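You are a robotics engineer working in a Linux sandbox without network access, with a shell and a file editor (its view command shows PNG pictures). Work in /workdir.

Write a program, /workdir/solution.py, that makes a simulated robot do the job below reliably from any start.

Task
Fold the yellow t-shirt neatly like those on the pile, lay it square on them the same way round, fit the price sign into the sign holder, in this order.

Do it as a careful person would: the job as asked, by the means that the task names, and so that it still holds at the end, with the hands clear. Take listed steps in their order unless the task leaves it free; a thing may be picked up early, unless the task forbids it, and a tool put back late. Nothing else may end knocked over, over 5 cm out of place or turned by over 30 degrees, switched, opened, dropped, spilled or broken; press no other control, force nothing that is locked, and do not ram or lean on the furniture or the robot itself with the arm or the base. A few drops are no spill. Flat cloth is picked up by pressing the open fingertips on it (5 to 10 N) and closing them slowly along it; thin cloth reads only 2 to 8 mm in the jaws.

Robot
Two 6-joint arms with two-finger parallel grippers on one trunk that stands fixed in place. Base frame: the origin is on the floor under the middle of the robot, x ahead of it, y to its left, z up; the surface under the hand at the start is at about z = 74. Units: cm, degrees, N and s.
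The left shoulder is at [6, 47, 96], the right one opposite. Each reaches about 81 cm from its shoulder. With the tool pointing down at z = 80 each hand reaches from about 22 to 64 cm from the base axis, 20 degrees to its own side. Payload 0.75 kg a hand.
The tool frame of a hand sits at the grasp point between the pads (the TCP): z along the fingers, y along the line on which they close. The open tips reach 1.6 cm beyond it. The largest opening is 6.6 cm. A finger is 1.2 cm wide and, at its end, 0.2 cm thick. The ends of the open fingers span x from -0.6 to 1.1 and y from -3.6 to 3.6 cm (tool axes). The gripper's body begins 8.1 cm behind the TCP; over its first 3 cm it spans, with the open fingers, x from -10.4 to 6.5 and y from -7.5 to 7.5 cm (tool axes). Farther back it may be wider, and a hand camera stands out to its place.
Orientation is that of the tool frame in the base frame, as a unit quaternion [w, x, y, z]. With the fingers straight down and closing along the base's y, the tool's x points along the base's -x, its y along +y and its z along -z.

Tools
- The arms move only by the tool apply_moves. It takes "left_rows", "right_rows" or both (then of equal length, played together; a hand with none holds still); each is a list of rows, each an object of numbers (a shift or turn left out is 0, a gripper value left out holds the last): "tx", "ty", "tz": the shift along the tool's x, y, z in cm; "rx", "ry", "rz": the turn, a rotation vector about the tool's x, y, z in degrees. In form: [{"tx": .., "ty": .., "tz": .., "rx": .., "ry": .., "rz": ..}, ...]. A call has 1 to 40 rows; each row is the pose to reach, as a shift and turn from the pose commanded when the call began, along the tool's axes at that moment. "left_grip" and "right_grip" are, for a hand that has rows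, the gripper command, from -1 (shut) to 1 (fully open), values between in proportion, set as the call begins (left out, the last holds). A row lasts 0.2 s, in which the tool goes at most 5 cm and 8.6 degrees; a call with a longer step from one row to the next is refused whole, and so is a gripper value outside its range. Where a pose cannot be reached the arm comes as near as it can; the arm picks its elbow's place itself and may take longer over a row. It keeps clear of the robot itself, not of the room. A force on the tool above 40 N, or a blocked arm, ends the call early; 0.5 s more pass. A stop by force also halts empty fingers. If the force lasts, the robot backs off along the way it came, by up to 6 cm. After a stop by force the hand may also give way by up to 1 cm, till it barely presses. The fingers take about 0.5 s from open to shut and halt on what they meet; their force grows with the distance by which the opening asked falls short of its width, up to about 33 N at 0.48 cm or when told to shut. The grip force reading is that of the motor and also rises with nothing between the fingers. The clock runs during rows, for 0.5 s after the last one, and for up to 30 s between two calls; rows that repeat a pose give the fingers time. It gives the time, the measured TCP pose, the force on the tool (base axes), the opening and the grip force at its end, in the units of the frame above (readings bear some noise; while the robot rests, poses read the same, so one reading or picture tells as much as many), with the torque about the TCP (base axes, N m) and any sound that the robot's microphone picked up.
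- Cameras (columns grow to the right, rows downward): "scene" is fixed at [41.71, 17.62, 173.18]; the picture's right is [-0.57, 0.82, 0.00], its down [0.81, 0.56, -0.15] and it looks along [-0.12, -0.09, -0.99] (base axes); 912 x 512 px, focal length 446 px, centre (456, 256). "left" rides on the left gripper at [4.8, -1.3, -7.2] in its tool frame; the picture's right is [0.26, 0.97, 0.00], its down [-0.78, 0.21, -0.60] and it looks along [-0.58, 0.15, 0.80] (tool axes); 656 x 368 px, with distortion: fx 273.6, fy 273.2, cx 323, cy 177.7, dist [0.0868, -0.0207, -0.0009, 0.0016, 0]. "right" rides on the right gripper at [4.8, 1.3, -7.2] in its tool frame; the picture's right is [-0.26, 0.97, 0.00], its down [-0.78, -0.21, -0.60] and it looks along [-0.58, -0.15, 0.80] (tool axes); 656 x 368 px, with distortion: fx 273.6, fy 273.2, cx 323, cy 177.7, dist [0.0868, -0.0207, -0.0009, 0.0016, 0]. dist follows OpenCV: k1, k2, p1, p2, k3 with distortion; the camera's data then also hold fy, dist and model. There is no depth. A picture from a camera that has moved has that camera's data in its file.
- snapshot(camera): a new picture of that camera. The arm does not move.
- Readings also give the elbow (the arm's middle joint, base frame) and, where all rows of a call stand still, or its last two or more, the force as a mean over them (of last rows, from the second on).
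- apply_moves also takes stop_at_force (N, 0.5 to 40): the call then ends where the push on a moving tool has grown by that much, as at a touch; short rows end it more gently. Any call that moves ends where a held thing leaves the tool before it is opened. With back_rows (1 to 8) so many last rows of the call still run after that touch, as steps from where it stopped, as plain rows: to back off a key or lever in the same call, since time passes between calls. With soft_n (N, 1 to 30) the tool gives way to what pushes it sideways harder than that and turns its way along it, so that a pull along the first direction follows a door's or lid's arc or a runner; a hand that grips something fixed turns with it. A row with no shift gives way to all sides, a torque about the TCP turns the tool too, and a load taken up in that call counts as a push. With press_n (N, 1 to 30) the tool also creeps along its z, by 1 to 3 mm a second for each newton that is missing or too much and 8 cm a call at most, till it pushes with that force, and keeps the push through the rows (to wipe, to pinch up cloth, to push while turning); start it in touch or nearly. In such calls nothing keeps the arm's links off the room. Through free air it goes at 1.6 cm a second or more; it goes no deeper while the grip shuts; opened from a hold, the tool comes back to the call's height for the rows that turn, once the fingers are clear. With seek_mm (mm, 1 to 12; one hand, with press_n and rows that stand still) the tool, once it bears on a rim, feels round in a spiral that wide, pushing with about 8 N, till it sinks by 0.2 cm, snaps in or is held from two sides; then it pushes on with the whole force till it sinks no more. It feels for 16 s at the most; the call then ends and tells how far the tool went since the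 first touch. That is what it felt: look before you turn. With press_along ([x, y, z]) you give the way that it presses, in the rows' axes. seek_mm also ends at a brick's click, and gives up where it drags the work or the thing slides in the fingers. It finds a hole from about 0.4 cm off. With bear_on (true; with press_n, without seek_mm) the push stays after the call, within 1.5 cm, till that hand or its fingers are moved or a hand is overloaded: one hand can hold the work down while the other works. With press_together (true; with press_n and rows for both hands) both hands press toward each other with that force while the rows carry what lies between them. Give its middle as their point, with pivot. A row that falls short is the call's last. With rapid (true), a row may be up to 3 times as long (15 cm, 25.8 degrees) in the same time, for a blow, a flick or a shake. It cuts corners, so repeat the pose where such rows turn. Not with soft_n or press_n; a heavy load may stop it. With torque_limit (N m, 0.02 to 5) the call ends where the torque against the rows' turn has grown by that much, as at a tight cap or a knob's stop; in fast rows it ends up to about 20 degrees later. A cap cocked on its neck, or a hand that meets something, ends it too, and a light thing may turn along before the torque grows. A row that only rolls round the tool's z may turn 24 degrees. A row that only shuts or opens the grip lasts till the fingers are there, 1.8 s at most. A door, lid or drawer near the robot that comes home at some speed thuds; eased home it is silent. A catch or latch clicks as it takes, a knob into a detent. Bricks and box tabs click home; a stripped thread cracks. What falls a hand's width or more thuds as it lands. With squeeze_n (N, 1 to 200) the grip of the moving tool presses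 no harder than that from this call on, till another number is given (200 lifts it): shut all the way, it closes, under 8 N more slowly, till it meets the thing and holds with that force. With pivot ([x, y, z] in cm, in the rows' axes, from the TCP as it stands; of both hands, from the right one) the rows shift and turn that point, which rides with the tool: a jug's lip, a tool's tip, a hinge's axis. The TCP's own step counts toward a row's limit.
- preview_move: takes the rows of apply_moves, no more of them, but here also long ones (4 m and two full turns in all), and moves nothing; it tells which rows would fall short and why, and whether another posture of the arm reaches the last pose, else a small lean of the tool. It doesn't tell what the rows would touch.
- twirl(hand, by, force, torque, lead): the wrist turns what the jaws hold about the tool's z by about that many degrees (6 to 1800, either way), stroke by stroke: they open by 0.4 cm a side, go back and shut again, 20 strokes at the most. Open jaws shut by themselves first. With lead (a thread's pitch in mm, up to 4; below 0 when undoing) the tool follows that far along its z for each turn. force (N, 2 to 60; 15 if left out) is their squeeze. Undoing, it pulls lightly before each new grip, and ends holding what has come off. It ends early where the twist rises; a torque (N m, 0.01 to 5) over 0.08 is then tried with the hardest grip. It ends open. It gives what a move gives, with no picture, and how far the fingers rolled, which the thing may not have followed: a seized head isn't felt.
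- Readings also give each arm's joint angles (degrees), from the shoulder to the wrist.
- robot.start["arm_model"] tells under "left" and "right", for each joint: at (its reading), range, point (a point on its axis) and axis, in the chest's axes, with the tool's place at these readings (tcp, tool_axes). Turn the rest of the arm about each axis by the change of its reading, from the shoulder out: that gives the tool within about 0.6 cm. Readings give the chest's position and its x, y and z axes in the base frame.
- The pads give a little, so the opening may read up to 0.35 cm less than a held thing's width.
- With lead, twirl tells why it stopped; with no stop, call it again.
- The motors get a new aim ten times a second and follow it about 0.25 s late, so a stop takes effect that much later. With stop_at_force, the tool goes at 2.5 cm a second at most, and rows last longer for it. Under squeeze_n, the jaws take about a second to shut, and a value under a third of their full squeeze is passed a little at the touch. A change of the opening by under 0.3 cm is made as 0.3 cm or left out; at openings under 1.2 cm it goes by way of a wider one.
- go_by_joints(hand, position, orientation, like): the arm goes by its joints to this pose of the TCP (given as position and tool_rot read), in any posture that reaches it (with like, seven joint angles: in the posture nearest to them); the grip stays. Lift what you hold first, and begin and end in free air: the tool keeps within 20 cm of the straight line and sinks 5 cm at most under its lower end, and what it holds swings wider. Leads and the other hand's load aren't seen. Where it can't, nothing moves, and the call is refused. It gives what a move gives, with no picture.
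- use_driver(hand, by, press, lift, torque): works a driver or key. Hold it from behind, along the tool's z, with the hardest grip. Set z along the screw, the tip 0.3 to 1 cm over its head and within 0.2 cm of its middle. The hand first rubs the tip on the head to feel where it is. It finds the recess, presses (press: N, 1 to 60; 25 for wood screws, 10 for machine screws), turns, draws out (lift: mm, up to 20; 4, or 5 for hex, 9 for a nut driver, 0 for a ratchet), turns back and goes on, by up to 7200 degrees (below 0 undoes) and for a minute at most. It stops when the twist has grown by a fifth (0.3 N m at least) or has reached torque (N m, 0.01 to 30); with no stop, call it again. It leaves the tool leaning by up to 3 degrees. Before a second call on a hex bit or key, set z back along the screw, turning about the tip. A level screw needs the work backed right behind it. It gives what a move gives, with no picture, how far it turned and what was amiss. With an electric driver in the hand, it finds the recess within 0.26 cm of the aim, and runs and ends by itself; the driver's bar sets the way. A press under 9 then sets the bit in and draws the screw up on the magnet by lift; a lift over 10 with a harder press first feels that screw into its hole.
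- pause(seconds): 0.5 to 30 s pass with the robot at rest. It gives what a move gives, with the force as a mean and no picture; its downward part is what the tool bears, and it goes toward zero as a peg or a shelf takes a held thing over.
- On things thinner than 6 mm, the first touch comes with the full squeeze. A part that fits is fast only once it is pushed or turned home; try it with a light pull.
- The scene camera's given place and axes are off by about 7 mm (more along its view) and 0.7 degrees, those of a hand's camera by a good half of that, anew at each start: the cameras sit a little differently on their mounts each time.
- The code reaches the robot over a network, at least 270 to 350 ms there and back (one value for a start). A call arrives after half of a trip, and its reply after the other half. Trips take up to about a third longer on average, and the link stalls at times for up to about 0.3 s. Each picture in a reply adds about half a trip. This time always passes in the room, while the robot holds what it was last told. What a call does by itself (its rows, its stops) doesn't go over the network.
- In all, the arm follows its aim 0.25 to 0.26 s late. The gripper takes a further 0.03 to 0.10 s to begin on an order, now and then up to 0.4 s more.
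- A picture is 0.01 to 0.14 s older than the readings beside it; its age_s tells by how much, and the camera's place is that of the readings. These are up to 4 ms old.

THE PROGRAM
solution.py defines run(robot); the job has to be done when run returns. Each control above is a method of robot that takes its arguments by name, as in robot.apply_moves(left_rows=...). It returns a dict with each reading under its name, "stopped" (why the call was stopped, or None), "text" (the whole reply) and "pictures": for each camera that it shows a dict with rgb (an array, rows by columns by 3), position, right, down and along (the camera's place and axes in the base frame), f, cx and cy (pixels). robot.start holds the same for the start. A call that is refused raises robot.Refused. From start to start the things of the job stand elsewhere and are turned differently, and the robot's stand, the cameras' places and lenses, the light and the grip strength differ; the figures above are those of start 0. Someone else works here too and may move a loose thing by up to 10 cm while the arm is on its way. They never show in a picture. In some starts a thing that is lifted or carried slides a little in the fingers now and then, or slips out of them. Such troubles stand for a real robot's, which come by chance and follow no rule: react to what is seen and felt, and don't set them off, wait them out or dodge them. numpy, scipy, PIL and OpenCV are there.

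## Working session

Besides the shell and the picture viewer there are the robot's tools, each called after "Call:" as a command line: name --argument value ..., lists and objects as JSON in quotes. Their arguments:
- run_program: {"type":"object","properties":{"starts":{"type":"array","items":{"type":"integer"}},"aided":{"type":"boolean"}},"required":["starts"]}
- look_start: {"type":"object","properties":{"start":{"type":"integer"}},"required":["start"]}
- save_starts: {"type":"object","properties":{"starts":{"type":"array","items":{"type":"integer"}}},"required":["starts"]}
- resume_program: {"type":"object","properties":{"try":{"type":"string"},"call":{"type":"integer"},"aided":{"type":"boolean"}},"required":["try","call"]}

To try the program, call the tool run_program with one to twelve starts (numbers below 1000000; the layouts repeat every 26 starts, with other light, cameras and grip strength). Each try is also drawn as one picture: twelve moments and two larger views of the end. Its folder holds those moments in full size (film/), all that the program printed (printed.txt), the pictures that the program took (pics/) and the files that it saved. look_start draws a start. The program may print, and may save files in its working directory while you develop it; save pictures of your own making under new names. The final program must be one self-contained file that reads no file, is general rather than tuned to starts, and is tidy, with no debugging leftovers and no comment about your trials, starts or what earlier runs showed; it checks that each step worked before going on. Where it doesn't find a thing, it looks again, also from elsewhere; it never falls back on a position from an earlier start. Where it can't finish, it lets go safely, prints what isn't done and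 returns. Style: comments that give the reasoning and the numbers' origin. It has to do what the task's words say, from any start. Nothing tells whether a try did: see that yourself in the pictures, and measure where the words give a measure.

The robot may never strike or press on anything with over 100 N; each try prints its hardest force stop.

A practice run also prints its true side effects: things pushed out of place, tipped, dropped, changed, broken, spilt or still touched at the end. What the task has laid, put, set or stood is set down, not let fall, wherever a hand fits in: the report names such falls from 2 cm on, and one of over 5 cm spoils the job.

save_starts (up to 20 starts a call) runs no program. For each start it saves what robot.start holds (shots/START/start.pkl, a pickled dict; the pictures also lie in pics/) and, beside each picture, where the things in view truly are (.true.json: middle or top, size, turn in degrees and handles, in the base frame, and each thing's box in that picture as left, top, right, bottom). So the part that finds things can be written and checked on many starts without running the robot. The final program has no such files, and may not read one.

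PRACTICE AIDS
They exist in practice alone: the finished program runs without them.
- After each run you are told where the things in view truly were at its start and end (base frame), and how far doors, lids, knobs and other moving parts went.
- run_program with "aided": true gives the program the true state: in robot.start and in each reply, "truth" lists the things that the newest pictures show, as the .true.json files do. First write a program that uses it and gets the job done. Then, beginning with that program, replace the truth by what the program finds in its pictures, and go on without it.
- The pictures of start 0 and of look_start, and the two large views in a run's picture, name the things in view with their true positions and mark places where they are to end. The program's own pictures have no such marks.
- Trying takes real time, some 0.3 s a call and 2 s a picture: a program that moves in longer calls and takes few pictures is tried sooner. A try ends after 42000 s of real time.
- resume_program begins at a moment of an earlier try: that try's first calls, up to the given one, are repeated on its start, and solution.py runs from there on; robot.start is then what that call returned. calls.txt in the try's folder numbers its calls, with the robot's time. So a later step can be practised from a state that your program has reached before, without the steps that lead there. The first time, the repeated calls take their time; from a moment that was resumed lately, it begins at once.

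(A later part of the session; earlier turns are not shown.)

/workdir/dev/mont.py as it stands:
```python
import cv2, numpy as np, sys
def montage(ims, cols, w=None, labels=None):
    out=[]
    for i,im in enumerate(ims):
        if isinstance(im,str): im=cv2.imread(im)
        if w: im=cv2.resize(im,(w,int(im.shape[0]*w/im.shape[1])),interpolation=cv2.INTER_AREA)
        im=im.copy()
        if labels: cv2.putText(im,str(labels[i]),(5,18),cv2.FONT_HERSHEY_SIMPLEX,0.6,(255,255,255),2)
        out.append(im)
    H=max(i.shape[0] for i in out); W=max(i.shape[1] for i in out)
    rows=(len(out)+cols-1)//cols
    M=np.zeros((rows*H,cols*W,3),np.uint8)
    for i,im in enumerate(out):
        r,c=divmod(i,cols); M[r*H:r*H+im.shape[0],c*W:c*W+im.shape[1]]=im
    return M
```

Call:
run_program --starts '[396,397,398,399,400,401,402,403,404,444]'

```text
start 396: the program ran to its end; ended at 389 s after 223 calls; force stops 0; side effects: none; picture: runs/063_start396/film.png
truly, at the start (base frame, cm): yellow t-shirt middle [59.9, 24.5, 77.2], its own corners (two of the hem, then the upper outer ends) [[51.6, 24.2, 74.2], [58.7, 25.1, 74.2], [63.3, 13.6, 74.1], [55.2, 32.6, 74.1]], the middle of its top edge [67.3, 21.1, 74.5], 19% lying open; price sign middle [36.8, -11.0, 76.5], turned -74.0 degrees; sign holder top [38.5, -4.0, 74.6], turned -90.0 degrees; folded yellow t-shirt middle [57.5, 2.2, 77.1], turned -90.0 degrees; folded yellow t-shirt middle [57.3, 2.5, 75.0], turned -92.0 degrees; lacquer tin middle [46.0, -31.0, 77.1], turned 0.0 degrees; lacquer tin middle [47.0, -41.0, 77.1], turned 0.0 degrees
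truly, at the end (base frame, cm): yellow t-shirt middle [54.9, 0.8, 79.5], its own corners (two of the hem, then the upper outer ends) [[63.9, 0.5, 78.3], [64.8, -3.4, 78.3], [57.9, 4.2, 80.0], [56.2, -3.0, 78.2]], the middle of its top edge [65.9, 0.3, 78.5], 28% lying open; price sign middle [38.4, -3.9, 77.1], turned -91.0 degrees; lacquer tin middle [45.5, -51.0, 77.1], turned 0.0 degrees; striped napkin middle [50.9, 66.3, 76.5], its own corners [[43.0, 67.8, 74.1], [47.0, 60.0, 74.2], [46.5, 57.3, 74.1], [61.0, 70.6, 75.0]], 19% lying open; lacquer tin middle [47.0, -41.0, 77.1], turned 0.0 degrees
Done: the t-shirt lies folded on the pile, and the price sign is in its holder.

start 397: the program ran to its end; ended at 385 s after 215 calls; force stops 0; side effects: none; picture: runs/063_start397/film.png
truly, at the start (base frame, cm): yellow t-shirt middle [61.1, 19.9, 77.2], its own corners (two of the hem, then the upper outer ends) [[53.1, 17.6, 74.2], [59.8, 20.2, 74.2], [66.9, 10.1, 74.1], [54.6, 26.7, 74.1]], the middle of its top edge [69.0, 18.3, 74.5], 19% lying open; price sign middle [34.3, -19.8, 76.5], turned -118.0 degrees; sign holder top [38.5, -14.0, 74.6], turned -90.0 degrees; folded yellow t-shirt middle [59.7, -13.0, 77.1], turned -108.0 degrees; folded yellow t-shirt middle [59.5, -12.5, 75.0], turned -111.0 degrees; lacquer tin middle [46.0, -41.0, 77.1], turned 0.0 degrees
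truly, at the end (base frame, cm): yellow t-shirt middle [58.4, -10.7, 79.5], its own corners (two of the hem, then the upper outer ends) [[66.6, -13.4, 78.3], [67.3, -17.3, 78.3], [59.6, -7.9, 79.0], [58.6, -14.5, 78.2]], the middle of its top edge [68.6, -12.9, 79.1], 27% lying open; price sign middle [38.4, -14.1, 77.1], turned -91.0 degrees; sign holder top [38.5, -14.0, 74.6], turned -90.0 degrees; lacquer tin middle [45.5, -61.0, 77.1], turned 0.0 degrees; lacquer tin middle [47.0, -51.0, 77.1], turned 0.0 degrees; striped napkin middle [50.9, 56.3, 76.5], its own corners [[43.0, 57.8, 74.1], [47.0, 50.0, 74.2], [46.4, 47.3, 74.1], [61.0, 60.6, 75.0]], 19% lying open; lacquer tin middle [46.0, -41.0, 77.1], turned 0.0 degrees
Done: the t-shirt lies folded on the pile, and the price sign is in its holder.

start 398: the program ran to its end; ended at 397 s after 222 calls; force stops 0; side effects: none; picture: runs/063_start398/film.png
truly, at the start (base frame, cm): yellow t-shirt middle [55.2, 25.8, 77.2], its own corners (two of the hem, then the upper outer ends) [[47.1, 23.6, 74.2], [53.9, 26.0, 74.2], [60.9, 15.9, 74.1], [48.8, 32.6, 74.1]], the middle of its top edge [63.1, 24.0, 74.5], 19% lying open; price sign middle [31.2, -22.5, 76.5], turned -103.0 degrees; sign holder top [33.5, -14.0, 74.6], turned -90.0 degrees; folded yellow t-shirt middle [50.3, -16.3, 77.1], turned -74.0 degrees; folded yellow t-shirt middle [50.1, -15.5, 75.0], turned -77.0 degrees; lacquer tin middle [41.0, -41.0, 77.1], turned 0.0 degrees; lacquer tin middle [42.0, -51.0, 77.1], turned 0.0 degrees
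truly, at the end (base frame, cm): yellow t-shirt middle [46.2, -15.4, 79.5], its own corners (two of the hem, then the upper outer ends) [[53.3, -14.6, 78.4], [57.0, -16.6, 78.3], [47.6, -12.0, 80.1], [46.5, -18.7, 78.3]], the middle of its top edge [57.3, -14.5, 78.6], 28% lying open; price sign middle [33.4, -13.9, 77.1], turned -90.0 degrees; sign holder top [33.5, -14.0, 74.6], turned -90.0 degrees; lacquer tin middle [40.5, -61.0, 77.1], turned 0.0 degrees; lacquer tin middle [42.0, -51.0, 77.1], turned 0.0 degrees; striped napkin middle [45.9, 56.3, 76.5], its own corners [[38.1, 57.8, 74.1], [42.0, 50.0, 74.2], [41.5, 47.2, 74.1], [56.1, 60.6, 75.0]], 19% lying open; lacquer tin middle [41.0, -41.0, 77.1], turned 0.0 degrees
Done: the t-shirt lies folded on the pile, and the price sign is in its holder.

start 399: the program ran to its end; ended at 446 s after 246 calls; force stops 0; side effects: none; picture: runs/063_start399/film.png
truly, at the start (base frame, cm): yellow t-shirt middle [61.3, 32.9, 77.2], its own corners (two of the hem, then the upper outer ends) [[53.1, 31.5, 74.2], [60.0, 33.3, 74.2], [66.1, 22.6, 74.1], [55.5, 40.3, 74.1]], the middle of its top edge [69.0, 30.5, 74.5], 19% lying open; price sign middle [34.7, -17.1, 76.5], turned -94.0 degrees; sign holder top [38.5, -4.0, 74.6], turned -90.0 degrees; folded yellow t-shirt middle [59.9, -8.0, 77.1], turned -82.0 degrees; folded yellow t-shirt middle [59.8, -7.2, 75.0], turned -85.0 degrees; lacquer tin middle [46.0, -31.0, 77.1], turned 0.0 degrees; lacquer tin middle [47.0, -41.0, 77.1], turned 0.0 degrees
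truly, at the end (base frame, cm): yellow t-shirt middle [54.1, -5.8, 79.4], its own corners (two of the hem, then the upper outer ends) [[62.6, -4.4, 78.3], [66.2, -10.3, 78.3], [56.0, -1.2, 79.5], [56.7, -9.0, 78.5]], the middle of its top edge [64.7, -5.6, 78.7], 28% lying open; price sign middle [38.4, -3.9, 77.1], turned -90.0 degrees; sign holder top [38.5, -4.0, 74.6], turned -90.0 degrees; lacquer tin middle [45.5, -51.0, 77.1], turned 0.0 degrees; striped napkin middle [50.9, 66.3, 76.5], its own corners [[43.0, 67.8, 74.1], [47.0, 60.0, 74.2], [46.5, 57.3, 74.1], [61.0, 70.6, 75.0]], 19% lying open; lacquer tin middle [47.0, -41.0, 77.1], turned 0.0 degrees
Done: the t-shirt lies folded on the pile, and the price sign is in its holder.

start 400: the program ran to its end; ended at 375 s after 199 calls; force stops 0; side effects: none; picture: runs/063_start400/film.png
truly, at the start (base frame, cm): yellow t-shirt middle [62.5, 32.0, 77.2], its own corners (two of the hem, then the upper outer ends) [[54.5, 29.6, 74.2], [61.2, 32.2, 74.2], [68.5, 22.3, 74.1], [55.9, 38.6, 74.1]], the middle of its top edge [70.5, 30.5, 74.5], 19% lying open; price sign middle [38.0, -10.9, 76.5], turned -93.0 degrees; sign holder top [38.5, -4.0, 74.6], turned -90.0 degrees; folded yellow t-shirt middle [55.5, -2.1, 77.1], turned -68.0 degrees; folded yellow t-shirt middle [55.2, -1.8, 75.0], turned -70.0 degrees; lacquer tin middle [46.0, -31.0, 77.1], turned 0.0 degrees; lacquer tin middle [47.0, -41.0, 77.1], turned 0.0 degrees
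truly, at the end (base frame, cm): yellow t-shirt middle [52.8, 0.5, 78.0], its own corners (two of the hem, then the upper outer ends) [[57.6, 15.6, 75.2], [66.0, -5.9, 78.9], [61.3, -12.0, 74.1], [49.9, 18.9, 74.1]], the middle of its top edge [61.6, 0.9, 80.3], 40% lying open; price sign middle [38.5, -3.9, 77.1], turned -91.0 degrees; sign holder top [38.5, -4.0, 74.6], turned -90.0 degrees; lacquer tin middle [45.5, -51.0, 77.1], turned 0.0 degrees; striped napkin middle [50.9, 66.3, 76.5], its own corners [[43.1, 67.8, 74.1], [47.1, 60.0, 74.2], [46.5, 57.2, 74.1], [61.1, 70.6, 75.0]], 19% lying open; lacquer tin middle [47.0, -41.0, 77.1], turned 0.0 degrees
Not done: folding the t-shirt onto the pile; the arms do not get through with the shirt.

start 401: the program ran to its end; ended at 378 s after 214 calls; force stops 0; side effects: none; picture: runs/063_start401/film.png
truly, at the start (base frame, cm): yellow t-shirt middle [52.9, 33.3, 77.2], its own corners (two of the hem, then the upper outer ends) [[45.1, 30.4, 74.2], [51.6, 33.5, 74.2], [59.6, 24.1, 74.1], [45.9, 39.5, 74.1]], the middle of its top edge [61.0, 32.4, 74.5], 19% lying open; price sign middle [38.1, -16.8, 76.5], turned -93.0 degrees; sign holder top [38.5, -4.0, 74.6], turned -90.0 degrees; folded yellow t-shirt middle [57.9, -4.1, 77.1], turned -88.0 degrees; folded yellow t-shirt middle [57.7, -3.7, 75.0], turned -91.0 degrees; lacquer tin middle [46.0, -31.0, 77.1], turned 0.0 degrees
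truly, at the end (base frame, cm): yellow t-shirt middle [54.5, -5.5, 79.4], its own corners (two of the hem, then the upper outer ends) [[63.3, -3.6, 78.3], [65.5, -9.8, 78.3], [56.5, -1.1, 79.5], [55.4, -8.3, 79.2]], the middle of its top edge [64.7, -3.9, 79.0], 27% lying open; price sign middle [38.5, -4.2, 77.1], turned -90.0 degrees; lacquer tin middle [45.5, -51.0, 77.1], turned 0.0 degrees; lacquer tin middle [47.0, -41.0, 77.1], turned 0.0 degrees
Done: the t-shirt lies folded on the pile, and the price sign is in its holder.

start 402: the program ran to its end; ended at 436 s after 253 calls; force stops 0; side effects: none; picture: runs/063_start402/film.png
truly, at the start (base frame, cm): yellow t-shirt middle [57.2, 28.2, 77.2], its own corners (two of the hem, then the upper outer ends) [[49.0, 27.2, 74.2], [56.0, 28.6, 74.2], [61.5, 17.6, 74.1], [51.9, 35.9, 74.1]], the middle of its top edge [64.8, 25.3, 74.5], 19% lying open; price sign middle [41.8, -19.0, 76.5], turned -71.0 degrees; sign holder top [33.5, -9.0, 74.6], turned -90.0 degrees; lacquer tin middle [41.0, -36.0, 77.1], turned 0.0 degrees; folded yellow t-shirt middle [62.5, -2.7, 77.1], turned -68.0 degrees; folded yellow t-shirt middle [62.2, -2.5, 75.0], turned -70.0 degrees; lacquer tin middle [42.0, -46.0, 77.1], turned 0.0 degrees
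truly, at the end (base frame, cm): yellow t-shirt middle [60.0, -3.9, 79.5], its own corners (two of the hem, then the upper outer ends) [[67.2, -2.7, 78.3], [72.0, -5.4, 78.3], [62.2, 0.6, 79.6], [60.6, -6.5, 78.9]], the middle of its top edge [70.8, -1.4, 78.5], 29% lying open; price sign middle [33.5, -9.0, 77.1], turned -91.0 degrees; lacquer tin middle [40.5, -56.0, 77.1], turned 0.0 degrees; lacquer tin middle [42.0, -46.0, 77.1], turned 0.0 degrees; lacquer tin middle [41.0, -36.0, 77.1], turned 0.0 degrees
Done: the t-shirt lies folded on the pile, and the price sign is in its holder.

start 403: the program ran to its end; ended at 464 s after 255 calls; force stops 0; side effects: none; picture: runs/063_start403/film.png
truly, at the start (base frame, cm): yellow t-shirt middle [61.2, 29.7, 77.2], its own corners (two of the hem, then the upper outer ends) [[52.9, 30.2, 74.2], [60.0, 30.4, 74.2], [63.5, 18.5, 74.1], [57.3, 38.2, 74.1]], the middle of its top edge [68.2, 25.5, 74.5], 19% lying open; price sign middle [45.5, -14.4, 76.5], turned -102.0 degrees; sign holder top [38.5, -4.0, 74.6], turned -90.0 degrees; lacquer tin middle [46.0, -31.0, 77.1], turned 0.0 degrees; folded yellow t-shirt middle [59.2, 3.4, 77.1], turned -117.0 degrees; folded yellow t-shirt middle [59.0, 4.3, 75.0], turned -119.0 degrees; lacquer tin middle [47.0, -41.0, 77.1], turned 0.0 degrees
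truly, at the end (base frame, cm): yellow t-shirt middle [57.3, 1.3, 79.4], its own corners (two of the hem, then the upper outer ends) [[68.3, 0.2, 78.3], [65.6, -5.5, 78.3], [58.1, 4.4, 79.7], [57.6, -2.6, 78.2]], the middle of its top edge [66.6, -1.9, 78.8], 29% lying open; price sign middle [38.4, -4.0, 77.1], turned -90.0 degrees; lacquer tin middle [45.5, -51.0, 77.1], turned 0.0 degrees; striped napkin middle [50.9, 66.3, 76.5], its own corners [[43.1, 67.8, 74.1], [47.1, 60.0, 74.2], [46.5, 57.2, 74.1], [61.1, 70.6, 75.0]], 19% lying open; lacquer tin middle [47.0, -41.0, 77.1], turned 0.0 degrees
Done: the t-shirt lies folded on the pile, and the price sign is in its holder.

start 404: the program ran to its end; ended at 416 s after 223 calls; force stops 0; side effects: none; picture: runs/063_start404/film.png
truly, at the start (base frame, cm): yellow t-shirt middle [52.5, 30.0, 77.2], its own corners (two of the hem, then the upper outer ends) [[44.4, 31.9, 74.2], [51.4, 30.9, 74.2], [53.0, 18.7, 74.1], [50.0, 39.1, 74.1]], the middle of its top edge [58.7, 24.8, 74.5], 19% lying open; price sign middle [39.0, -18.4, 76.5], turned -115.0 degrees; sign holder top [38.5, -4.0, 74.6], turned -90.0 degrees; folded yellow t-shirt middle [59.0, -2.6, 77.1], turned -99.0 degrees; folded yellow t-shirt middle [58.8, -2.8, 75.0], turned -101.0 degrees; lacquer tin middle [46.0, -31.0, 77.1], turned 0.0 degrees; lacquer tin middle [47.0, -41.0, 77.1], turned 0.0 degrees
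truly, at the end (base frame, cm): yellow t-shirt middle [57.3, -1.9, 79.5], its own corners (two of the hem, then the upper outer ends) [[67.3, -1.8, 78.3], [66.2, -10.6, 78.3], [60.4, 2.3, 79.2], [59.4, -5.1, 78.8]], the middle of its top edge [67.2, -3.9, 79.0], 26% lying open; price sign middle [38.4, -3.9, 77.1], turned -90.0 degrees; lacquer tin middle [45.5, -51.0, 77.1], turned 0.0 degrees; lacquer tin middle [47.0, -41.0, 77.1], turned 0.0 degrees
Done: the t-shirt lies folded on the pile, and the price sign is in its holder.

start 444: the program ran to its end; ended at 447 s after 246 calls; force stops 0; side effects: none; picture: runs/063_start444/film.png
truly, at the start (base frame, cm): yellow t-shirt middle [53.9, 14.6, 77.2], its own corners (two of the hem, then the upper outer ends) [[45.9, 12.1, 74.2], [52.5, 14.8, 74.2], [60.0, 5.0, 74.1], [47.2, 21.2, 74.1]], the middle of its top edge [61.9, 13.2, 74.5], 19% lying open; price sign middle [37.7, -30.6, 76.5], turned -76.0 degrees; sign holder top [33.5, -19.0, 74.6], turned -90.0 degrees; folded yellow t-shirt middle [55.6, -19.7, 77.1], turned -88.0 degrees; folded yellow t-shirt middle [55.5, -19.4, 75.0], turned -91.0 degrees; lacquer tin middle [41.0, -46.0, 77.1], turned 0.0 degrees
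truly, at the end (base frame, cm): yellow t-shirt middle [55.3, -17.0, 79.4], its own corners (two of the hem, then the upper outer ends) [[64.2, -15.7, 78.3], [64.6, -21.3, 78.4], [55.2, -13.6, 79.1], [55.7, -19.2, 79.0]], the middle of its top edge [65.8, -16.6, 78.9], 28% lying open; price sign middle [33.6, -18.9, 77.1], turned -90.0 degrees; lacquer tin middle [40.5, -66.0, 77.1], turned 0.0 degrees; lacquer tin middle [42.0, -56.0, 77.1], turned 0.0 degrees; lacquer tin middle [41.0, -46.0, 77.1], turned 0.0 degrees; striped napkin middle [45.9, 51.3, 76.5], its own corners [[38.1, 52.8, 74.1], [42.0, 45.0, 74.2], [41.5, 42.2, 74.1], [56.1, 55.6, 75.0]], 19% lying open
Done: the t-shirt lies folded on the pile, and the price sign is in its holder.
```

```bash
cd /workdir && python3 dev/un.py 063 "396 397 398 399 400 401 402 403 404 444" packet 11 4; python3 dev/sz.py 063; python3 dev/neat.py 063; cat runs/063_start400/printed.txt; tail -80 runs/063_start400/calls.txt | cut -c1-200
```

```text
063 396 near -12.1 far 11.6 right -10.2 left  9.8 | L 23.7 W 20.0 | rect 23.6 x 19.5 turn   3 fill 0.93 |-10.2.. 9.0  -9.7.. 9.5  -9.5.. 9.8
063 397 near -11.9 far 11.3 right -10.5 left  8.6 | L 23.2 W 19.1 | rect 22.8 x 19.2 turn   3 fill 0.92 |-10.0.. 8.2 -10.5.. 8.5  -9.7.. 8.6
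063 398 near -13.8 far 10.7 right  -9.5 left 10.8 | L 24.5 W 20.3 | rect 24.0 x 20.6 turn   2 fill 0.88 | -9.5..10.5  -9.3..10.4  -9.1..10.3
063 399 near -14.0 far 11.4 right  -9.0 left 11.2 | L 25.4 W 20.2 | rect 24.7 x 20.1 turn   4 fill 0.88 | -8.8..10.1  -8.7..10.8  -8.8..10.9
063 401 near -12.3 far 10.8 right  -9.3 left 10.0 | L 23.1 W 19.3 | rect 23.0 x 19.3 turn   0 fill 0.90 | -9.3.. 9.9  -9.0..10.0  -9.1..10.0
063 402 near -13.4 far 10.7 right -10.2 left 10.4 | L 24.1 W 20.6 | rect 24.3 x 20.1 turn  -2 fill 0.90 | -9.6..10.3  -9.9..10.1 -10.2.. 9.9
063 403 near -12.1 far 11.8 right  -9.8 left 10.6 | L 23.9 W 20.4 | rect 23.8 x 20.2 turn   2 fill 0.92 | -9.3.. 9.6  -9.7..10.2  -9.5..10.5
063 404 near -12.4 far 11.3 right -10.1 left 10.8 | L 23.7 W 20.9 | rect 23.9 x 20.6 turn  -2 fill 0.89 | -8.7..10.7  -8.9..10.7  -9.9..10.5
063 444 near -11.5 far 11.5 right  -9.6 left 10.4 | L 23.0 W 20.0 | rect 22.8 x 19.8 turn   2 fill 0.94 | -9.5.. 9.9  -9.4..10.3  -9.2..10.4
063 396 chest [-0.  -0.3] 0 con 0.69 juts [0.5] neck by print [11.  -0.3] by seam [10.4  0.1] true  cam [-10. -17. 204.]
063 397 chest [-0.7 -0.8] 2 con 0.61 juts [0.8] neck by print [10.3 -0.3] by seam [ 9.7 -0.7] true  cam [ -8. -20. 170.]
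063 398 chest [-1.1 -0.4] 1 con 0.65 juts [1.9] neck by print [ 9.9 -0.3] by seam [9.2 0.1] true  cam [-35.  40. 170.]
063 399 chest [-1.2  0.4] 4 con 0.71 juts [2.1] neck by print [9.8 1.2] by seam [9.  1.1] true  cam [  8.  16. 173.]
063 401 chest [-0.1  0.2] 1 con 0.67 juts [0.6] neck by print [10.9  0.5] by seam [10.1  0.6] true  cam [-12.  33. 172.]
063 402 chest [-0.9 -0.6] -1 con 0.65 juts [1.6] neck by print [10.1 -0.7] by seam [9.5 0.1] true  cam [ -4.  29. 173.]
063 403 chest [-0.2  0.2] -1 con 0.66 juts [0.9] neck by print [10.8  0. ] by seam [10.   0.6] true  cam [-13.  13. 174.]
063 404 chest [ 0.2 -0.3] -3 con 0.71 juts [1.1] neck by print [11.2 -0.8] by seam [10.4 -0.3] true  cam [-16.  38. 170.]
063 444 chest [0.  0.5] -3 con 0.68 juts [0.7] neck by print [11.  -0.1] by seam [10.4  0.2] true  cam [ -8.  39. 200.]
Not done: folding the t-shirt onto the pile; the arms do not get through with the shirt.
120 240.1 s apply_moves
121 241.1 s apply_moves
122 242.6 s apply_moves
123 243.9 s apply_moves
124 247.1 s go_by_joints
125 249.4 s go_by_joints
126 249.9 s snapshot
127 250.5 s snapshot
128 256.1 s apply_moves
129 256.5 s snapshot
130 259.0 s apply_moves
131 260.5 s apply_moves
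132 262.4 s apply_moves
133 264.4 s apply_moves
134 266.0 s apply_moves
135 268.0 s apply_moves
136 269.2 s apply_moves
137 271.6 s apply_moves
138 273.7 s apply_moves
139 275.3 s apply_moves
140 277.7 s apply_moves
141 279.0 s apply_moves
142 279.3 s snapshot
143 282.0 s apply_moves
144 282.4 s snapshot
145 283.9 s apply_moves
146 286.1 s apply_moves
147 288.0 s apply_moves
148 293.0 s apply_moves
149 295.4 s apply_moves
150 296.9 s apply_moves
151 298.1 s apply_moves
152 301.0 s go_by_joints
153 303.3 s go_by_joints
154 303.7 s snapshot
155 310.2 s apply_moves
156 311.4 s apply_moves
157 312.9 s apply_moves
158 314.2 s apply_moves
159 315.4 s apply_moves
160 315.8 s snapshot
161 317.4 s apply_moves
162 318.8 s apply_moves
163 320.1 s apply_moves
164 321.4 s apply_moves
165 321.7 s snapshot
166 323.4 s apply_moves
167 324.7 s apply_moves
168 325.9 s apply_moves
169 327.6 s apply_moves
170 329.5 s apply_moves
171 331.2 s apply_moves
172 332.4 s apply_moves
173 334.2 s apply_moves
174 335.7 s apply_moves
175 337.2 s apply_moves
176 338.7 s apply_moves
177 340.3 s apply_moves
178 341.8 s apply_moves
179 343.1 s apply_moves
180 344.5 s apply_moves
181 345.8 s apply_moves
182 347.0 s apply_moves
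183 348.3 s apply_moves
184 351.1 s apply_moves
185 353.6 s apply_moves
186 356.2 s apply_moves
187 357.5 s apply_moves
188 359.0 s apply_moves
189 360.5 s apply_moves
190 362.0 s apply_moves
191 363.6 s apply_moves
192 364.7 s apply_moves
193 365.8 s apply_moves
194 367.2 s apply_moves
195 368.5 s apply_moves
196 369.7 s apply_moves
197 370.1 s snapshot
198 372.1 s apply_moves
199 374.7 s go_by_joints
```

View /workdir/runs/063_start400/film.png

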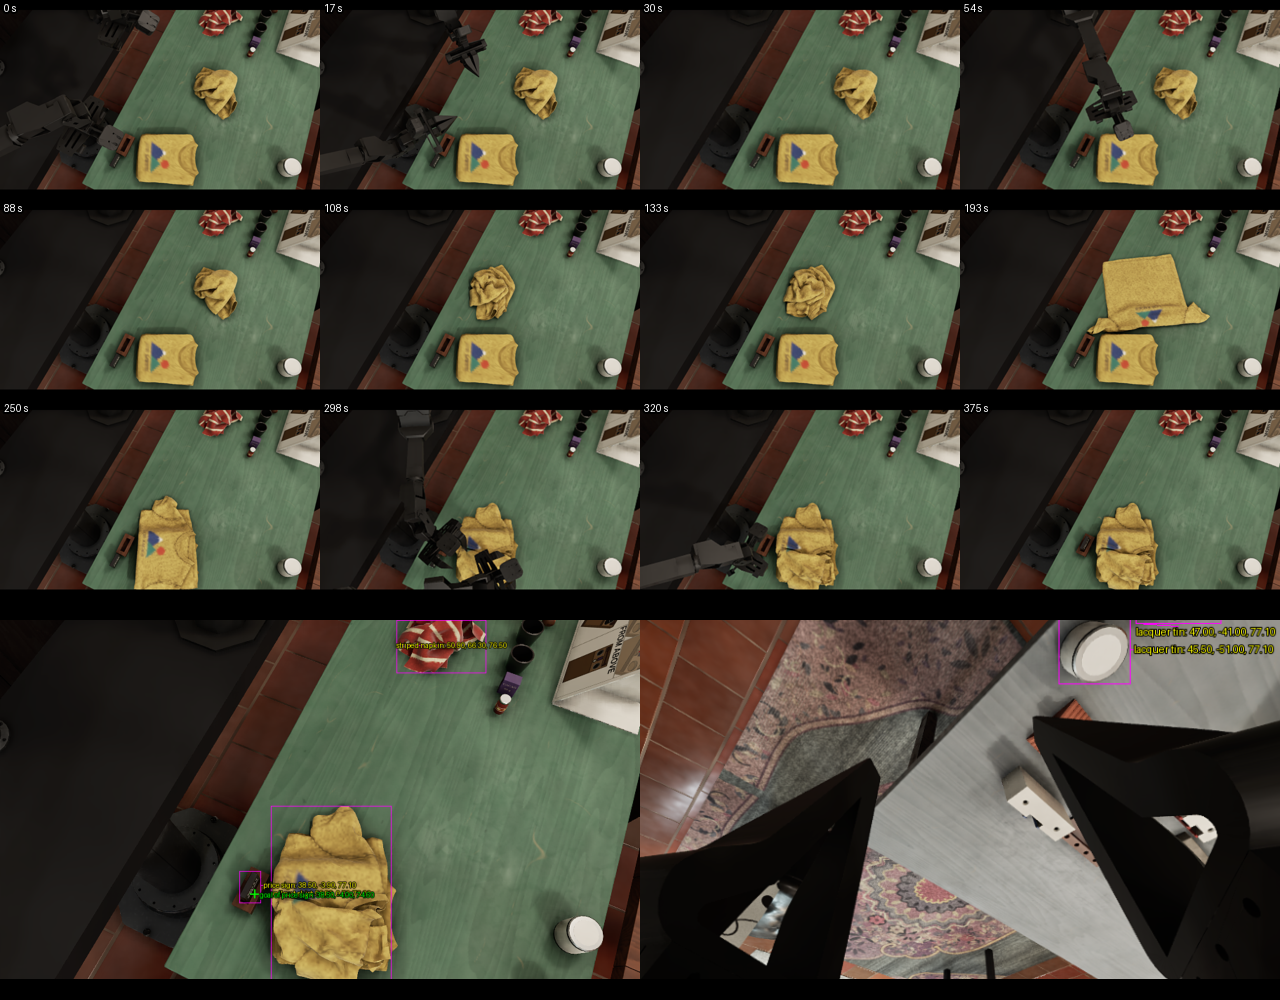

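View /workdir/view/a.jpg

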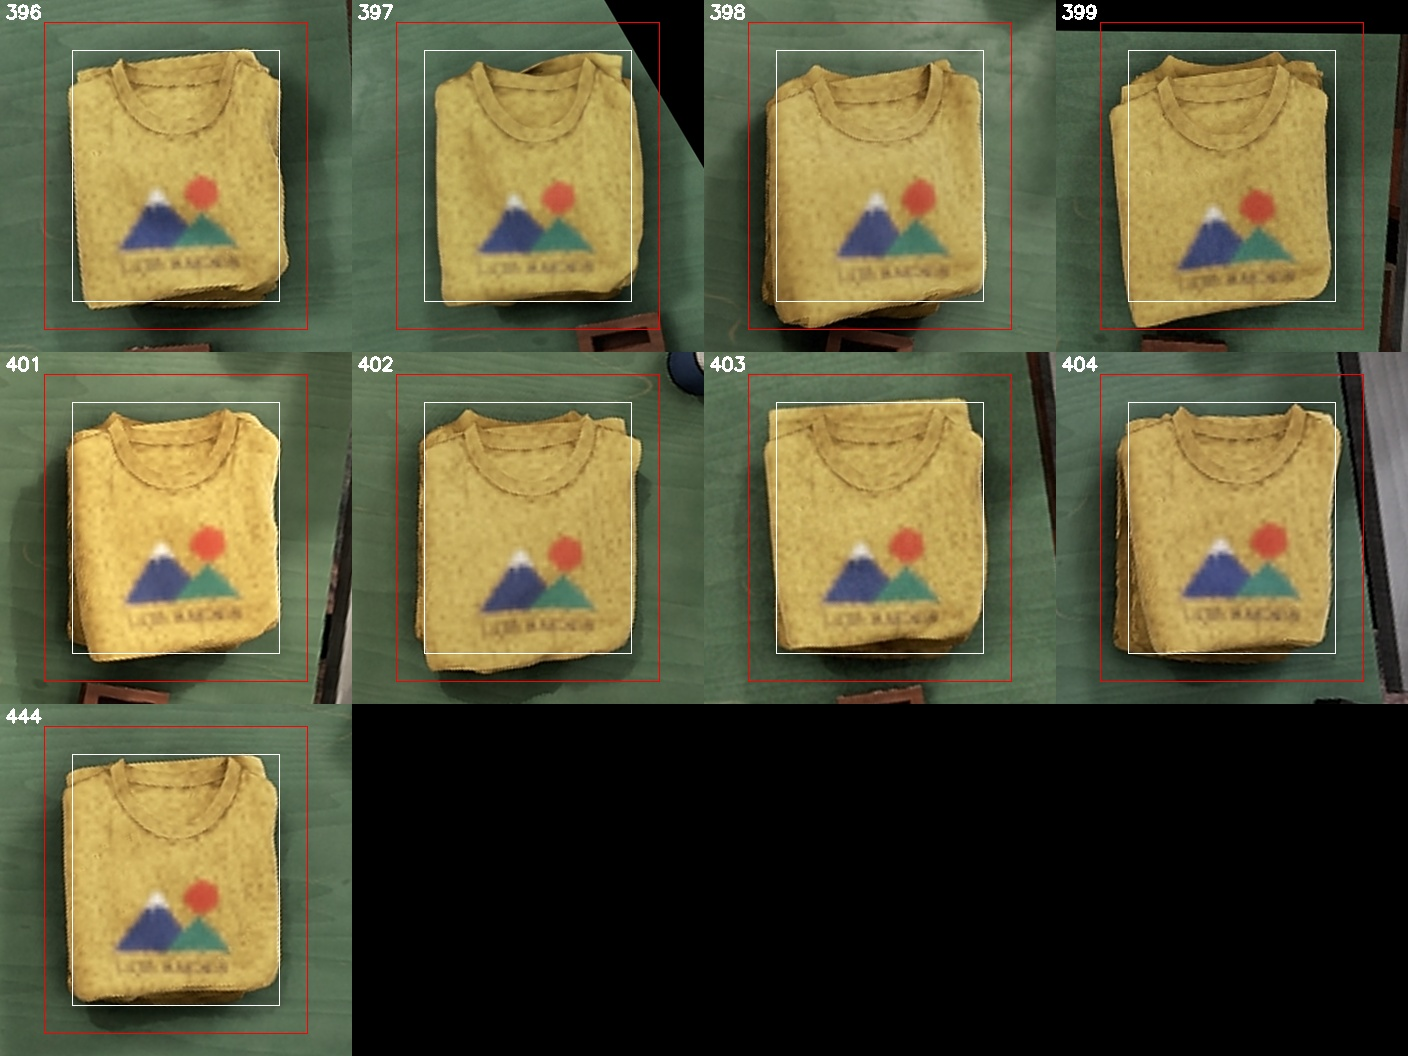

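```bash
cd /workdir && ls runs/063_start400 runs/063_start400/pics | head -80; grep -n "do not get through" solution.py; grep -n "    def \|^class \|^def " solution.py | sed -n 1,400p | awk -F: '$1>1150'
```

```text
runs/063_start400:
calls.txt
film
film.png
pics
printed.txt
solution.py
un.pkl

runs/063_start400/pics:
000_left.json
000_left.png
000_right.json
000_right.png
000_scene.json
000_scene.png
004_scene.json
004_scene.png
007_scene.json
007_scene.png
009_scene.json
009_scene.png
011_scene.json
011_scene.png
013_scene.json
013_scene.png
015_scene.json
015_scene.png
017_scene.json
017_scene.png
021_scene.json
021_scene.png
022_scene.json
022_scene.png
023_scene.json
023_scene.png
025_left.json
025_left.png
029_right.json
029_right.png
035_left.json
035_left.png
038_scene.json
038_scene.png
042_left.json
042_left.png
049_right.json
049_right.png
052_right.json
052_right.png
056_scene.json
056_scene.png
057_scene.json
057_scene.png
058_scene.json
058_scene.png
060_scene.json
060_scene.png
070_scene.json
070_scene.png
072_scene.json
072_scene.png
087_scene.json
087_scene.png
089_scene.json
089_scene.png
115_scene.json
115_scene.png
117_scene.json
117_scene.png
147_scene.json
147_scene.png
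148_scene.json
148_scene.png
150_scene.json
150_scene.png
164_scene.json
164_scene.png
166_scene.json
166_scene.png
1536:            raise Trouble("the arms do not get through with the shirt")
1171:    def ease(self, pose):
1182:    def sign_aside(self):
1192:class Grip(NamedTuple):
1205:class Job:
1206:    def __init__(self, robot):
1216:    def picture(self, camera):
1219:    def scene(self):
1222:    def hand_view(self, hand):
1228:    def view_of(self, spot):
1237:    def views(self, *spots):
1244:    def search(self, finder, *spots):
1247:    def find(self, what, finder, *spots):
1253:    def disturbed(self):
1261:    def adjust(self, sightings):
1268:    def calibrate(self):
1292:    def calibrate_on_pile(self):
1320:    def calibrate_hand_camera(self, hand, *spots):
1329:    def survey(self):
1343:    def note_pile(self, pile):
1348:    def check_things(self):
1355:    def hover(self, points):
1360:    def look_again(self):
1366:    def drag(self, hand, start, shift, turn):
1379:    def bring_pile(self):
1397:    def push_pile(self):
1421:    def return_pile(self):
1428:    def find_shirt(self):
1430:        def whole(view):
1441:    def slide_heap(self, middle, spots, goal):
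1461:    def tow(self, spot, goal):
1468:    def place_heap(self, pile):
1489:    def pinch(self, grips):
1515:    def shut_on_cloth(self, hand):
1526:    def check_hold(self, hands=HANDS):
1530:    def carry(self, routes, **options):
1538:    def lead(self, stages, pose):
1546:    def release(self, hands, jaws):
1551:    def leave_fold(self, outward):
1558:    def let_go(self):
1570:    def lift_heap(self):
1587:    def find_sleeves(self, chest):
1596:            def end(view):
1607:    def spread_again(self, hem, chest):
1622:    def shake_out(self, hem, half_span):
1626:        def routes(*path):
1640:    def over_seams(self, hem):
1663:    def spread_and_double(self):
1686:    def lies_true(self, fold):
1692:    def double(self, line):
1703:        def pose(hand, point, place=fold):
1707:        def stages(place, *path):
1719:    def has_hem(self, fold):
1725:        def swing(*path):
1741:    def take_crease(self, fold):
1775:    def lay(self, along, headings):
1784:        def pose(hand, point):
1787:        def stages(*path):
1805:    def square_packet(self):
1810:        def look():
1821:    def fold_shirt(self):
1837:    def sign_grip(self, place):
1843:    def close_view(self, place):
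1854:    def straddle(self, place, floor):
1861:    def shut_on_sign(self):
1865:    def rise(self):
1869:    def leave_sign(self):
1878:    def holds_sign(self, width=SIGN_THICK):
1881:    def find_sign_again(self):
1885:    def take_sign(self, sign, floor):
1901:    def pick_sign(self):
1916:    def stand_sign_up(self, lying):
1945:    def set_down(self, pose):
1956:    def sign_pose(place, z, grip):
1962:    def stand_sign_aside(self, grip):
1971:    def insert_sign(self, slot, grip):
1976:        def depth():
1991:    def sign_is_home(self, slot):
2005:    def fit_sign(self):
2030:    def attempt(self, what, step):
2042:def run(robot):
```

```bash
cd /workdir && sed -n 1526,1570p solution.py; sed -n 1741,1836p solution.py; sed -n 2028,2052p solution.py; grep -n "def move\|def follow\|def go\|def play\|def route" solution.py; ls runs/063_start400/pics | tail -40; cmp solution.py runs/063_start400/solution.py && echo same
```

```text
    def check_hold(self, hands=HANDS):
        if any(self.arms.opening(hand) < HELD for hand in hands):
            raise Slip("the shirt slipped from the fingers")

    def carry(self, routes, **options):
        """Move the hands with the cloth in them."""
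        self.arms.move(routes, stops=1, **options)
        self.check_hold(routes)
        # The soft arms trail by up to 5 cm.
        if any(np.linalg.norm(self.arms.pose(hand)[0] - poses[-1][0]) > 7 for hand, poses in routes.items()):
            raise Trouble("the arms do not get through with the shirt")

    def lead(self, stages, pose):
        """Carry cloth through stages, each a point for each hand's fingertips. What a hand misses
        at one stage is made up for at the next, so that both keep level with each other."""
        arms, extra = self.arms, dict.fromkeys(HANDS, 0)
        for stage in stages:
            self.carry({hand: [pose(hand, point + extra[hand])] for hand, point in stage.items()}, step=2.5)
            extra = {hand: np.clip(extra[hand] + point - arms.tip(hand), -3.5, 3.5) for hand, point in stage.items()}

    def release(self, hands, jaws):
        self.arms.set_jaws(dict.fromkeys(hands, jaws))
        self.arms.lift(hands, 9, step=3)
        self.taken_at.clear()

    def leave_fold(self, outward):
        """Let go of a fold so that the open fingers stroke it flat as they leave it."""
        arms = self.arms
        arms.set_jaws(dict.fromkeys(HANDS, 2.5))
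        arms.move({hand: [leaned(hand, point + 3.5 * outward + 0.9 * UP, turn, 0)] for hand, (point, turn) in arms.aimed.items()}, step=1.5)
        self.release(HANDS, 2.5)

    def let_go(self):
        """Put whatever is held back where it was taken, and clear the hands."""
        arms = self.arms
        held = {hand: pose for hand, pose in self.taken_at.items()
                if arms.opening(hand) > HELD and arms.reply[hand + "_grip_force"] > 2}
        if held:
            arms.move({hand: [leaned(hand, at(point, max(arms.pose(hand)[0][2], point[2] + 5)), turn)]
                       for hand, (point, turn) in held.items()}, step=3)
            arms.move({hand: [(point + UP, turn)] for hand, (point, turn) in held.items()}, step=2, stop_at_force=15)
            self.release(list(held), 6.6)
        arms.park()

    def lift_heap(self):
    def take_crease(self, fold):
        """Pinch the doubled shirt at both ends of its right crease. Gives how far along the pile
        each hand has to set its pinch down, and the hands' headings."""
        arms, pile = self.arms, self.room.pile
        for _ in range(4):
            fold = self.search(lambda view: find_doubled(view, fold), fold(11))
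            if fold is None:
                raise Trouble("the shirt does not lie neatly doubled")
            neck = Place(fold(NECK), fold.heading)
            neck = find_collar(self.last_view, neck, PILE_TOP + 1.4) or neck
            # Nearer to the pile's rounded end, the left hand's fingers would push the pile away.
            inset = max(NEAR_PINCH, -9.2 - pile.to_own(fold(0, -CREASE))[0])
            spots = {"right": neck(FAR_PINCH - NECK, -CREASE), "left": fold(inset, -CREASE)}
            if self.hover(spots):
                break
        # The jaws close across the crease, which forms it. Fingers that both rest on the top sheets
        # leave the hem behind; so the right hand is turned and rolled till one bears on the hem.
        # The other one keeps 1 cm clear of the collar, which it would drag along.
        far = Grip(spots["right"], fold.heading + 33, 5.4, -0.5 * fold.ahead, 35, 6)
        # A thin hold at the fold lets the lower half sag into a pleat.
        near = Grip(spots["left"], fold.heading - 15, 4, 0.9 * fold.ahead, 45, thick=0.225)
        headings = self.pinch({"right": far, "left": near})
        spots = {hand: arms.tip(hand) for hand in HANDS}
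        # A new pinch gathers cloth from the right only, lest it take the collar off the middle.
        again = far._replace(spot=far.spot - 0.3 * fold.ahead - 1.1 * fold.left, jaws=4.4, roll=9)
        for _ in range(2):
            if self.has_hem(fold):
                break
            arms.set_jaws({"right": again.jaws})
            headings.update(self.pinch({"right": again}))
            spots["right"] = arms.tip("right")
        shift = np.clip(0.4 - LAID - pile.to_own(spots["left"])[0], -1.2, 0.8)      # the fold sags out by 0.4 cm
        return {hand: pile.to_own(spot)[0] + shift for hand, spot in spots.items()}, headings

    def lay(self, along, headings):
        """Hang the doubled shirt from its right crease and lay it on the pile in a Z."""
        pile, near = self.room.pile, self.arms.tip("left")
        # A hand that twisted would pleat the cloth. Both only lean, away from each other; the left
        # one keeps the nearer to its arm's plane the more the arm is stretched, lest the forearm roll over.
        aside = 6 + 30 * ramp(distance("left", near), 72, 60)
        leans = {"left": 50 * way(max(headings["left"] - 45, bearing("left", near) - aside) - 90),
                 "right": 35 * way(headings["right"] - 5 - 90)}

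        def pose(hand, point):
            return leaned(hand, carrying(hand, point)[0], Rot.from_rotvec(leans[hand], degrees=True) * aim(headings[hand]))

        def stages(*path):
            # The fold's end hangs lower and farther right than the collar's. The left hand makes up
            # for that, which swings the lower edge toward it; so both hands keep ahead while high.
            extra = {"left": vec(1.6, 0.6, 1.0), "right": vec(1.6, 0, 0)}
            return [{hand: pile(*vec(along[hand], left, PILE_TOP + z) + extra[hand] * ramp(z, 2, 10.8)) for hand in HANDS}
                    for left, z in path]

        self.carry({hand: [pose(hand, at(self.arms.tip(hand), PILE_TOP + 13))] for hand in HANDS}, step=2.5, hold=1)
        self.carry({hand: [pose(hand, stage[hand]) for stage in stages((-1, 25), (-6.5, 38))] for hand in HANDS}, step=3.5, hold=2)
        # The left sleeve and flap go down leftward, and are drawn on a little, which smooths them.
        sweep = np.array([(-1.7, 22.2), (2.7, 17.3), (6.7, 17.3), (10.7, 17.3), (10.3, 13.2),
                          # The front goes back over them, while the right flap trails under it.
                          (7.7, 12.3), (3.7, 10), (-3.3, 5), (-6.2, 2.9), (-6.2, 2.9)])
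        # From a thin hold at the shoulder, the shirt would come out 2 cm narrower than from a thick one.
        size = np.interp(self.arms.opening("right"), (0.26, 0.34), (1.055, 0.98))
        self.lead(stages((-6.5, 33), (-6.5, 27.5 * size), *size * sweep), pose)
        self.leave_fold(-pile.left)

    def square_packet(self):
        """See that the folded shirt lies square on the pile. If need be, slide it there by its top;
        only once, for the fingers dent it."""
        pile = self.room.pile

        def look():
            return self.find("folded shirt's print", lambda view: find_packet(view, pile), pile.origin)

        packet = look()
        if not pile.near(packet, 1.7, 9) or (jutting(self.last_view, pile) > 2.2 and not pile.near(packet, 1, 4)):
            hand = min(HANDS, key=lambda hand: distance(hand, packet.origin))
            self.drag(hand, packet(0, 0, STACK_TOP - 0.7), pile.origin - packet.origin, pile.heading - packet.heading)
            packet = look()
        if not pile.near(packet, 2.5, 10) or jutting(self.last_view, pile) > 2.5:
            raise Trouble("the shirt does not lie neatly folded and square on the pile")

    def fold_shirt(self):
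        room = self.room
        cost, stroke = room.plan(self.home)
        # The sign is moved out of the way if that helps much, or at all when room is scarce.
        if room.with_things(sign=room.sign_aside()).plan(self.home)[0] < cost - (4 if cost < 20 else 0.5):
            self.stand_sign_aside(self.pick_sign())
            cost, stroke = room.plan(self.home)
        if stroke:
            self.place_heap(stroke.pile)
        self.bring_pile()
        self.calibrate_on_pile()
        self.lay(*self.take_crease(self.spread_and_double()))
        self.square_packet()

    # ------------------------------------------------------------ the sign

    # ------------------------------------------------------------ the whole

    def attempt(self, what, step):
        """Carry out a step and clear the hands. If it fails, say what is not done, and why."""
        try:
            step()
        except (Trouble, self.robot.Refused) as trouble:
            print(f"Not done: {what}; {trouble}.")
            return False
        finally:
            self.let_go()
        return True


def run(robot):
    job = Job(robot)
    if job.attempt("any part of the job", job.survey):
        # The pile goes back to its place, and the sign into its holder, even if the fold fails.
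        done = [job.attempt("folding the t-shirt onto the pile", job.fold_shirt),
                job.attempt("pushing the pile back", job.push_pile),
                job.attempt("fitting the price sign", job.fit_sign),
                # The sign may have stood in the way of a push.
                job.attempt("leaving the pile in its place", job.return_pile)]
        if all(done):
            print("Done: the t-shirt lies folded on the pile, and the price sign is in its holder.")
246:def move_size(a, b):
298:    def play(self, rows, jaws=None, **options):
338:    def move(self, routes, jaws=None, step=4.5, hold=0, stops=0, **options):
362:    def go(self, hand, *poses, jaws=None, **options):
954:def follow(pile, contacts, shifts, inertia):
1626:        def routes(*path):
052_right.json
052_right.png
056_scene.json
056_scene.png
057_scene.json
057_scene.png
058_scene.json
058_scene.png
060_scene.json
060_scene.png
070_scene.json
070_scene.png
072_scene.json
072_scene.png
087_scene.json
087_scene.png
089_scene.json
089_scene.png
115_scene.json
115_scene.png
117_scene.json
117_scene.png
147_scene.json
147_scene.png
148_scene.json
148_scene.png
150_scene.json
150_scene.png
164_scene.json
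164_scene.png
166_scene.json
166_scene.png
177_scene.json
177_scene.png
183_right.json
183_right.png
189_right.json
189_right.png
223_right.json
223_right.png
same
```

```bash
cd /workdir && awk '/^class Arms/,/^class [B-Z]/' solution.py | head -220; ls runs/063_start400/film
```

```text
class Arms:
    """Moves the hands through poses (point, rotation) given in the base frame."""

    def __init__(self, robot):
        self.robot, self.reply = robot, robot.start
        self.errors = {hand: np.zeros(5) for hand in HANDS}
        self.aimed = {hand: self.pose(hand) for hand in HANDS}

    def reading(self, hand):
        w, x, y, z = self.reply[hand + "_tool_rot"]
        return np.array(self.reply[hand + "_position"], float), Rot.from_quat([x, y, z, w])

    def pose(self, hand):
        return true_pose(hand, self.reading(hand), self.errors[hand])

    def told(self, hand, pose):
        return read_pose(hand, pose, self.errors[hand])

    def set_errors(self, hand, errors):
        self.aimed[hand] = true_pose(hand, self.told(hand, self.aimed[hand]), errors)
        self.errors[hand] = errors

    def tip(self, hand):
        point, turn = self.pose(hand)
        return point + TIP * turn.apply(UP)

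    def lag(self, hand):
        """Where the hand is, less where it is told to be: the soft joints trail and sag."""
        return self.pose(hand)[0] - self.aimed[hand][0]

    def opening(self, hand):
        return self.reply[hand + "_opening"]

    def play(self, rows, jaws=None, **options):
        """One row for each pose, jaws being openings in cm. True if all rows ran to their end."""
        for first in range(0, len(next(iter(rows.values()))), 40):
            call = {hand + "_grip": float(np.clip(width / 3.3 - 1, -1, 1)) for hand, width in (jaws or {}).items()}
            for hand, poses in rows.items():
                origin, axes = self.told(hand, self.aimed[hand])
                steps = [[*axes.inv().apply(point - origin), *(axes.inv() * turn).as_rotvec(degrees=True)]
                         for point, turn in (self.told(hand, pose) for pose in poses[first:first + 40])]
                call[hand + "_rows"] = [dict(zip(("tx", "ty", "tz", "rx", "ry", "rz"), np.round(step, 3).tolist()))
                                        for step in steps]
            self.reply = self.robot.apply_moves(**call, **options)
            cut = bool(self.reply["stopped"]) or "out of reach" in self.reply["text"]
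            for hand, poses in rows.items():
                self.aimed[hand] = poses[first:first + 40][-1]
            for hand in rows:
                if cut or "press_n" in options or "soft_n" in options:
                    self.aimed[hand] = self.pose(hand)
            if cut:
                return False
        return True

    def cut_up(self, routes, step, keep_in_reach):
        rows = {hand: [] for hand in routes}
        last = dict(self.aimed)
        for goals in zip(*routes.values()):
            goals = dict(zip(routes, goals))
            # As the robot reads it, a row may go 5 cm and turn by 8.6 degrees at most.
            count = max(max(*move_size(last[hand], goal) / (step, 7.5),
                            *move_size(self.told(hand, last[hand]), self.told(hand, goal)) / (4.9, 8.4))
                        for hand, goal in goals.items())
            count = max(1, int(np.ceil(count - 1e-6)))
            for hand, goal in goals.items():
                for i in range(1, count):
                    pose = between(hand, last[hand], goal, i / count)
                    short = keep_in_reach and posture(hand, *pose)[0] < 0.8
                    rows[hand].append(leaned(hand, *pose, spare=0.8) if short else pose)
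                rows[hand].append(goal)
            last.update(goals)
        return rows

    def move(self, routes, jaws=None, step=4.5, hold=0, stops=0, **options):
        """Take each hand along its list of poses, in rows of that step, then hold for some rows.

        A call ends at a row that falls short, so the rest is sent again. After a stop that is
        done only so many times, at half the speed, and not if a hand has lost what it held.
        """
        routes = self.cut_up(routes, step, True)
        for attempt in range(5):
            rows = self.cut_up(routes, step, False)
            if self.play({hand: poses + poses[-1:] * hold for hand, poses in rows.items()}, jaws, **options):
                return True
            misses = sum(np.linalg.norm([point - self.pose(hand)[0] for point, _ in poses], axis=1)
                         for hand, poses in routes.items())
            rest = misses.argmin() + 2
            if self.reply["stopped"]:
                stops, step = stops - 1 if all(self.opening(hand) > HELD for hand in routes) else -1, step / 2
            if stops < 0 or rest >= len(misses):
                break
            routes = {hand: poses[rest:] for hand, poses in routes.items()}
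            for hand, poses in routes.items():
                if attempt and f"{hand} hand out of reach" in self.reply["text"] and poses[0][0][2] > 87:
                    self.jump(hand, poses[0])
        return False

    def go(self, hand, *poses, jaws=None, **options):
        return self.move({hand: poses}, None if jaws is None else {hand: jaws}, **options)

    def settle(self, hand, pose, tries=3, **options):
        """Go to a pose, then aim past it by as much as the hand trails."""
        self.go(hand, pose, **options)
        for _ in range(tries):
            miss = pose[0] - self.pose(hand)[0]
            if np.linalg.norm(miss) < 0.15:
                break
            self.go(hand, (self.aimed[hand][0] + 0.8 * miss, pose[1]), hold=1)

    def creep(self, hand, pose, heights, **options):
        """Pass these heights over a pose in a straight line, making up at each for what the hand has
        missed: the joints' friction takes it 1 cm aside as it begins to rise or sink. False if stopped."""
        return all(self.go(hand, (self.aimed[hand][0] + 0.9 * (pose[0] + UP * height - self.pose(hand)[0]), pose[1]),
                           step=1, hold=1, **options) for height in heights)

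    def touch_down(self, poses, jaws):
        """Bring the open fingertips from above to where they just touch, at these poses."""
        self.move({hand: [leaned(hand, point + UP * height, turn, 0.6) for height in (7, 2.4)]
                   for hand, (point, turn) in poses.items()}, jaws)
        self.move({hand: [(point - at(self.lag(hand), -0.3), turn)] for hand, (point, turn) in poses.items()}, step=0.8)

    def lift(self, hands, height, **options):
        return self.move({hand: [leaned(hand, self.aimed[hand][0] + UP * height, self.aimed[hand][1])] for hand in hands}, **options)

    def set_jaws(self, jaws, **options):
        return self.play({hand: [self.aimed[hand]] for hand in jaws}, jaws, **options)

    def pressing(self, hand, force):
        """The options for a call that presses straight down."""
        return {"press_n": force, "press_along": self.aimed[hand][1].inv().apply(-UP).tolist()}

    def press(self, hand, force):
        """Press straight down, till the hand sinks no more."""
        for _ in range(3):
            before = self.pose(hand)[0][2]
            self.play({hand: [self.aimed[hand]] * 5}, **self.pressing(hand, force))
            if before - self.pose(hand)[0][2] < 0.9:
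                return

    def jump(self, hand, pose):
        """Go by the joints, elbow up and forearm unrolled; this also frees a locked, straight arm."""
        point, turn = self.told(hand, pose)
        x, y, z, w = turn.as_quat().tolist()
        waist = bearing(hand, pose[0]) * (1 if hand == "right" else -1)
        try:
            self.reply = self.robot.go_by_joints(hand=hand, position=point.tolist(), orientation=[w, x, y, z],
                                                 like=[float(waist), 0, 0, 90, 0, float(posture(hand, *pose)[1]), 0])
        except self.robot.Refused:
            self.play(self.cut_up(self.cut_up({hand: [pose]}, 4.5, True), 4.5, False))
            return
        self.aimed[hand] = self.pose(hand) if self.reply["stopped"] else pose

    def park(self, hands=HANDS):
        """Lift the hands and swing them out to the sides, out of the scene camera's view."""
        lifts = {hand: [leaned(hand, at(self.aimed[hand][0], max(self.aimed[hand][0][2], 96)), self.aimed[hand][1])]
                 for hand in hands if self.pose(hand)[0][2] < 95}
        if lifts:
            self.move(lifts)
        for hand in hands:
            pose = radial(hand, SHOULDER[hand] + way(30 if hand == "left" else -30) * 30 + UP * 14)
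            if np.linalg.norm(self.pose(hand)[0] - pose[0]) > 5:
                self.jump(hand, pose)


# ---------------------------------------------------------------- pictures

class Camera:
00_0s.png
01_17s.png
02_30s.png
03_54s.png
04_88s.png
05_108s.png
06_133s.png
07_193s.png
08_250s.png
09_298s.png
10_320s.png
11_375s.png
```

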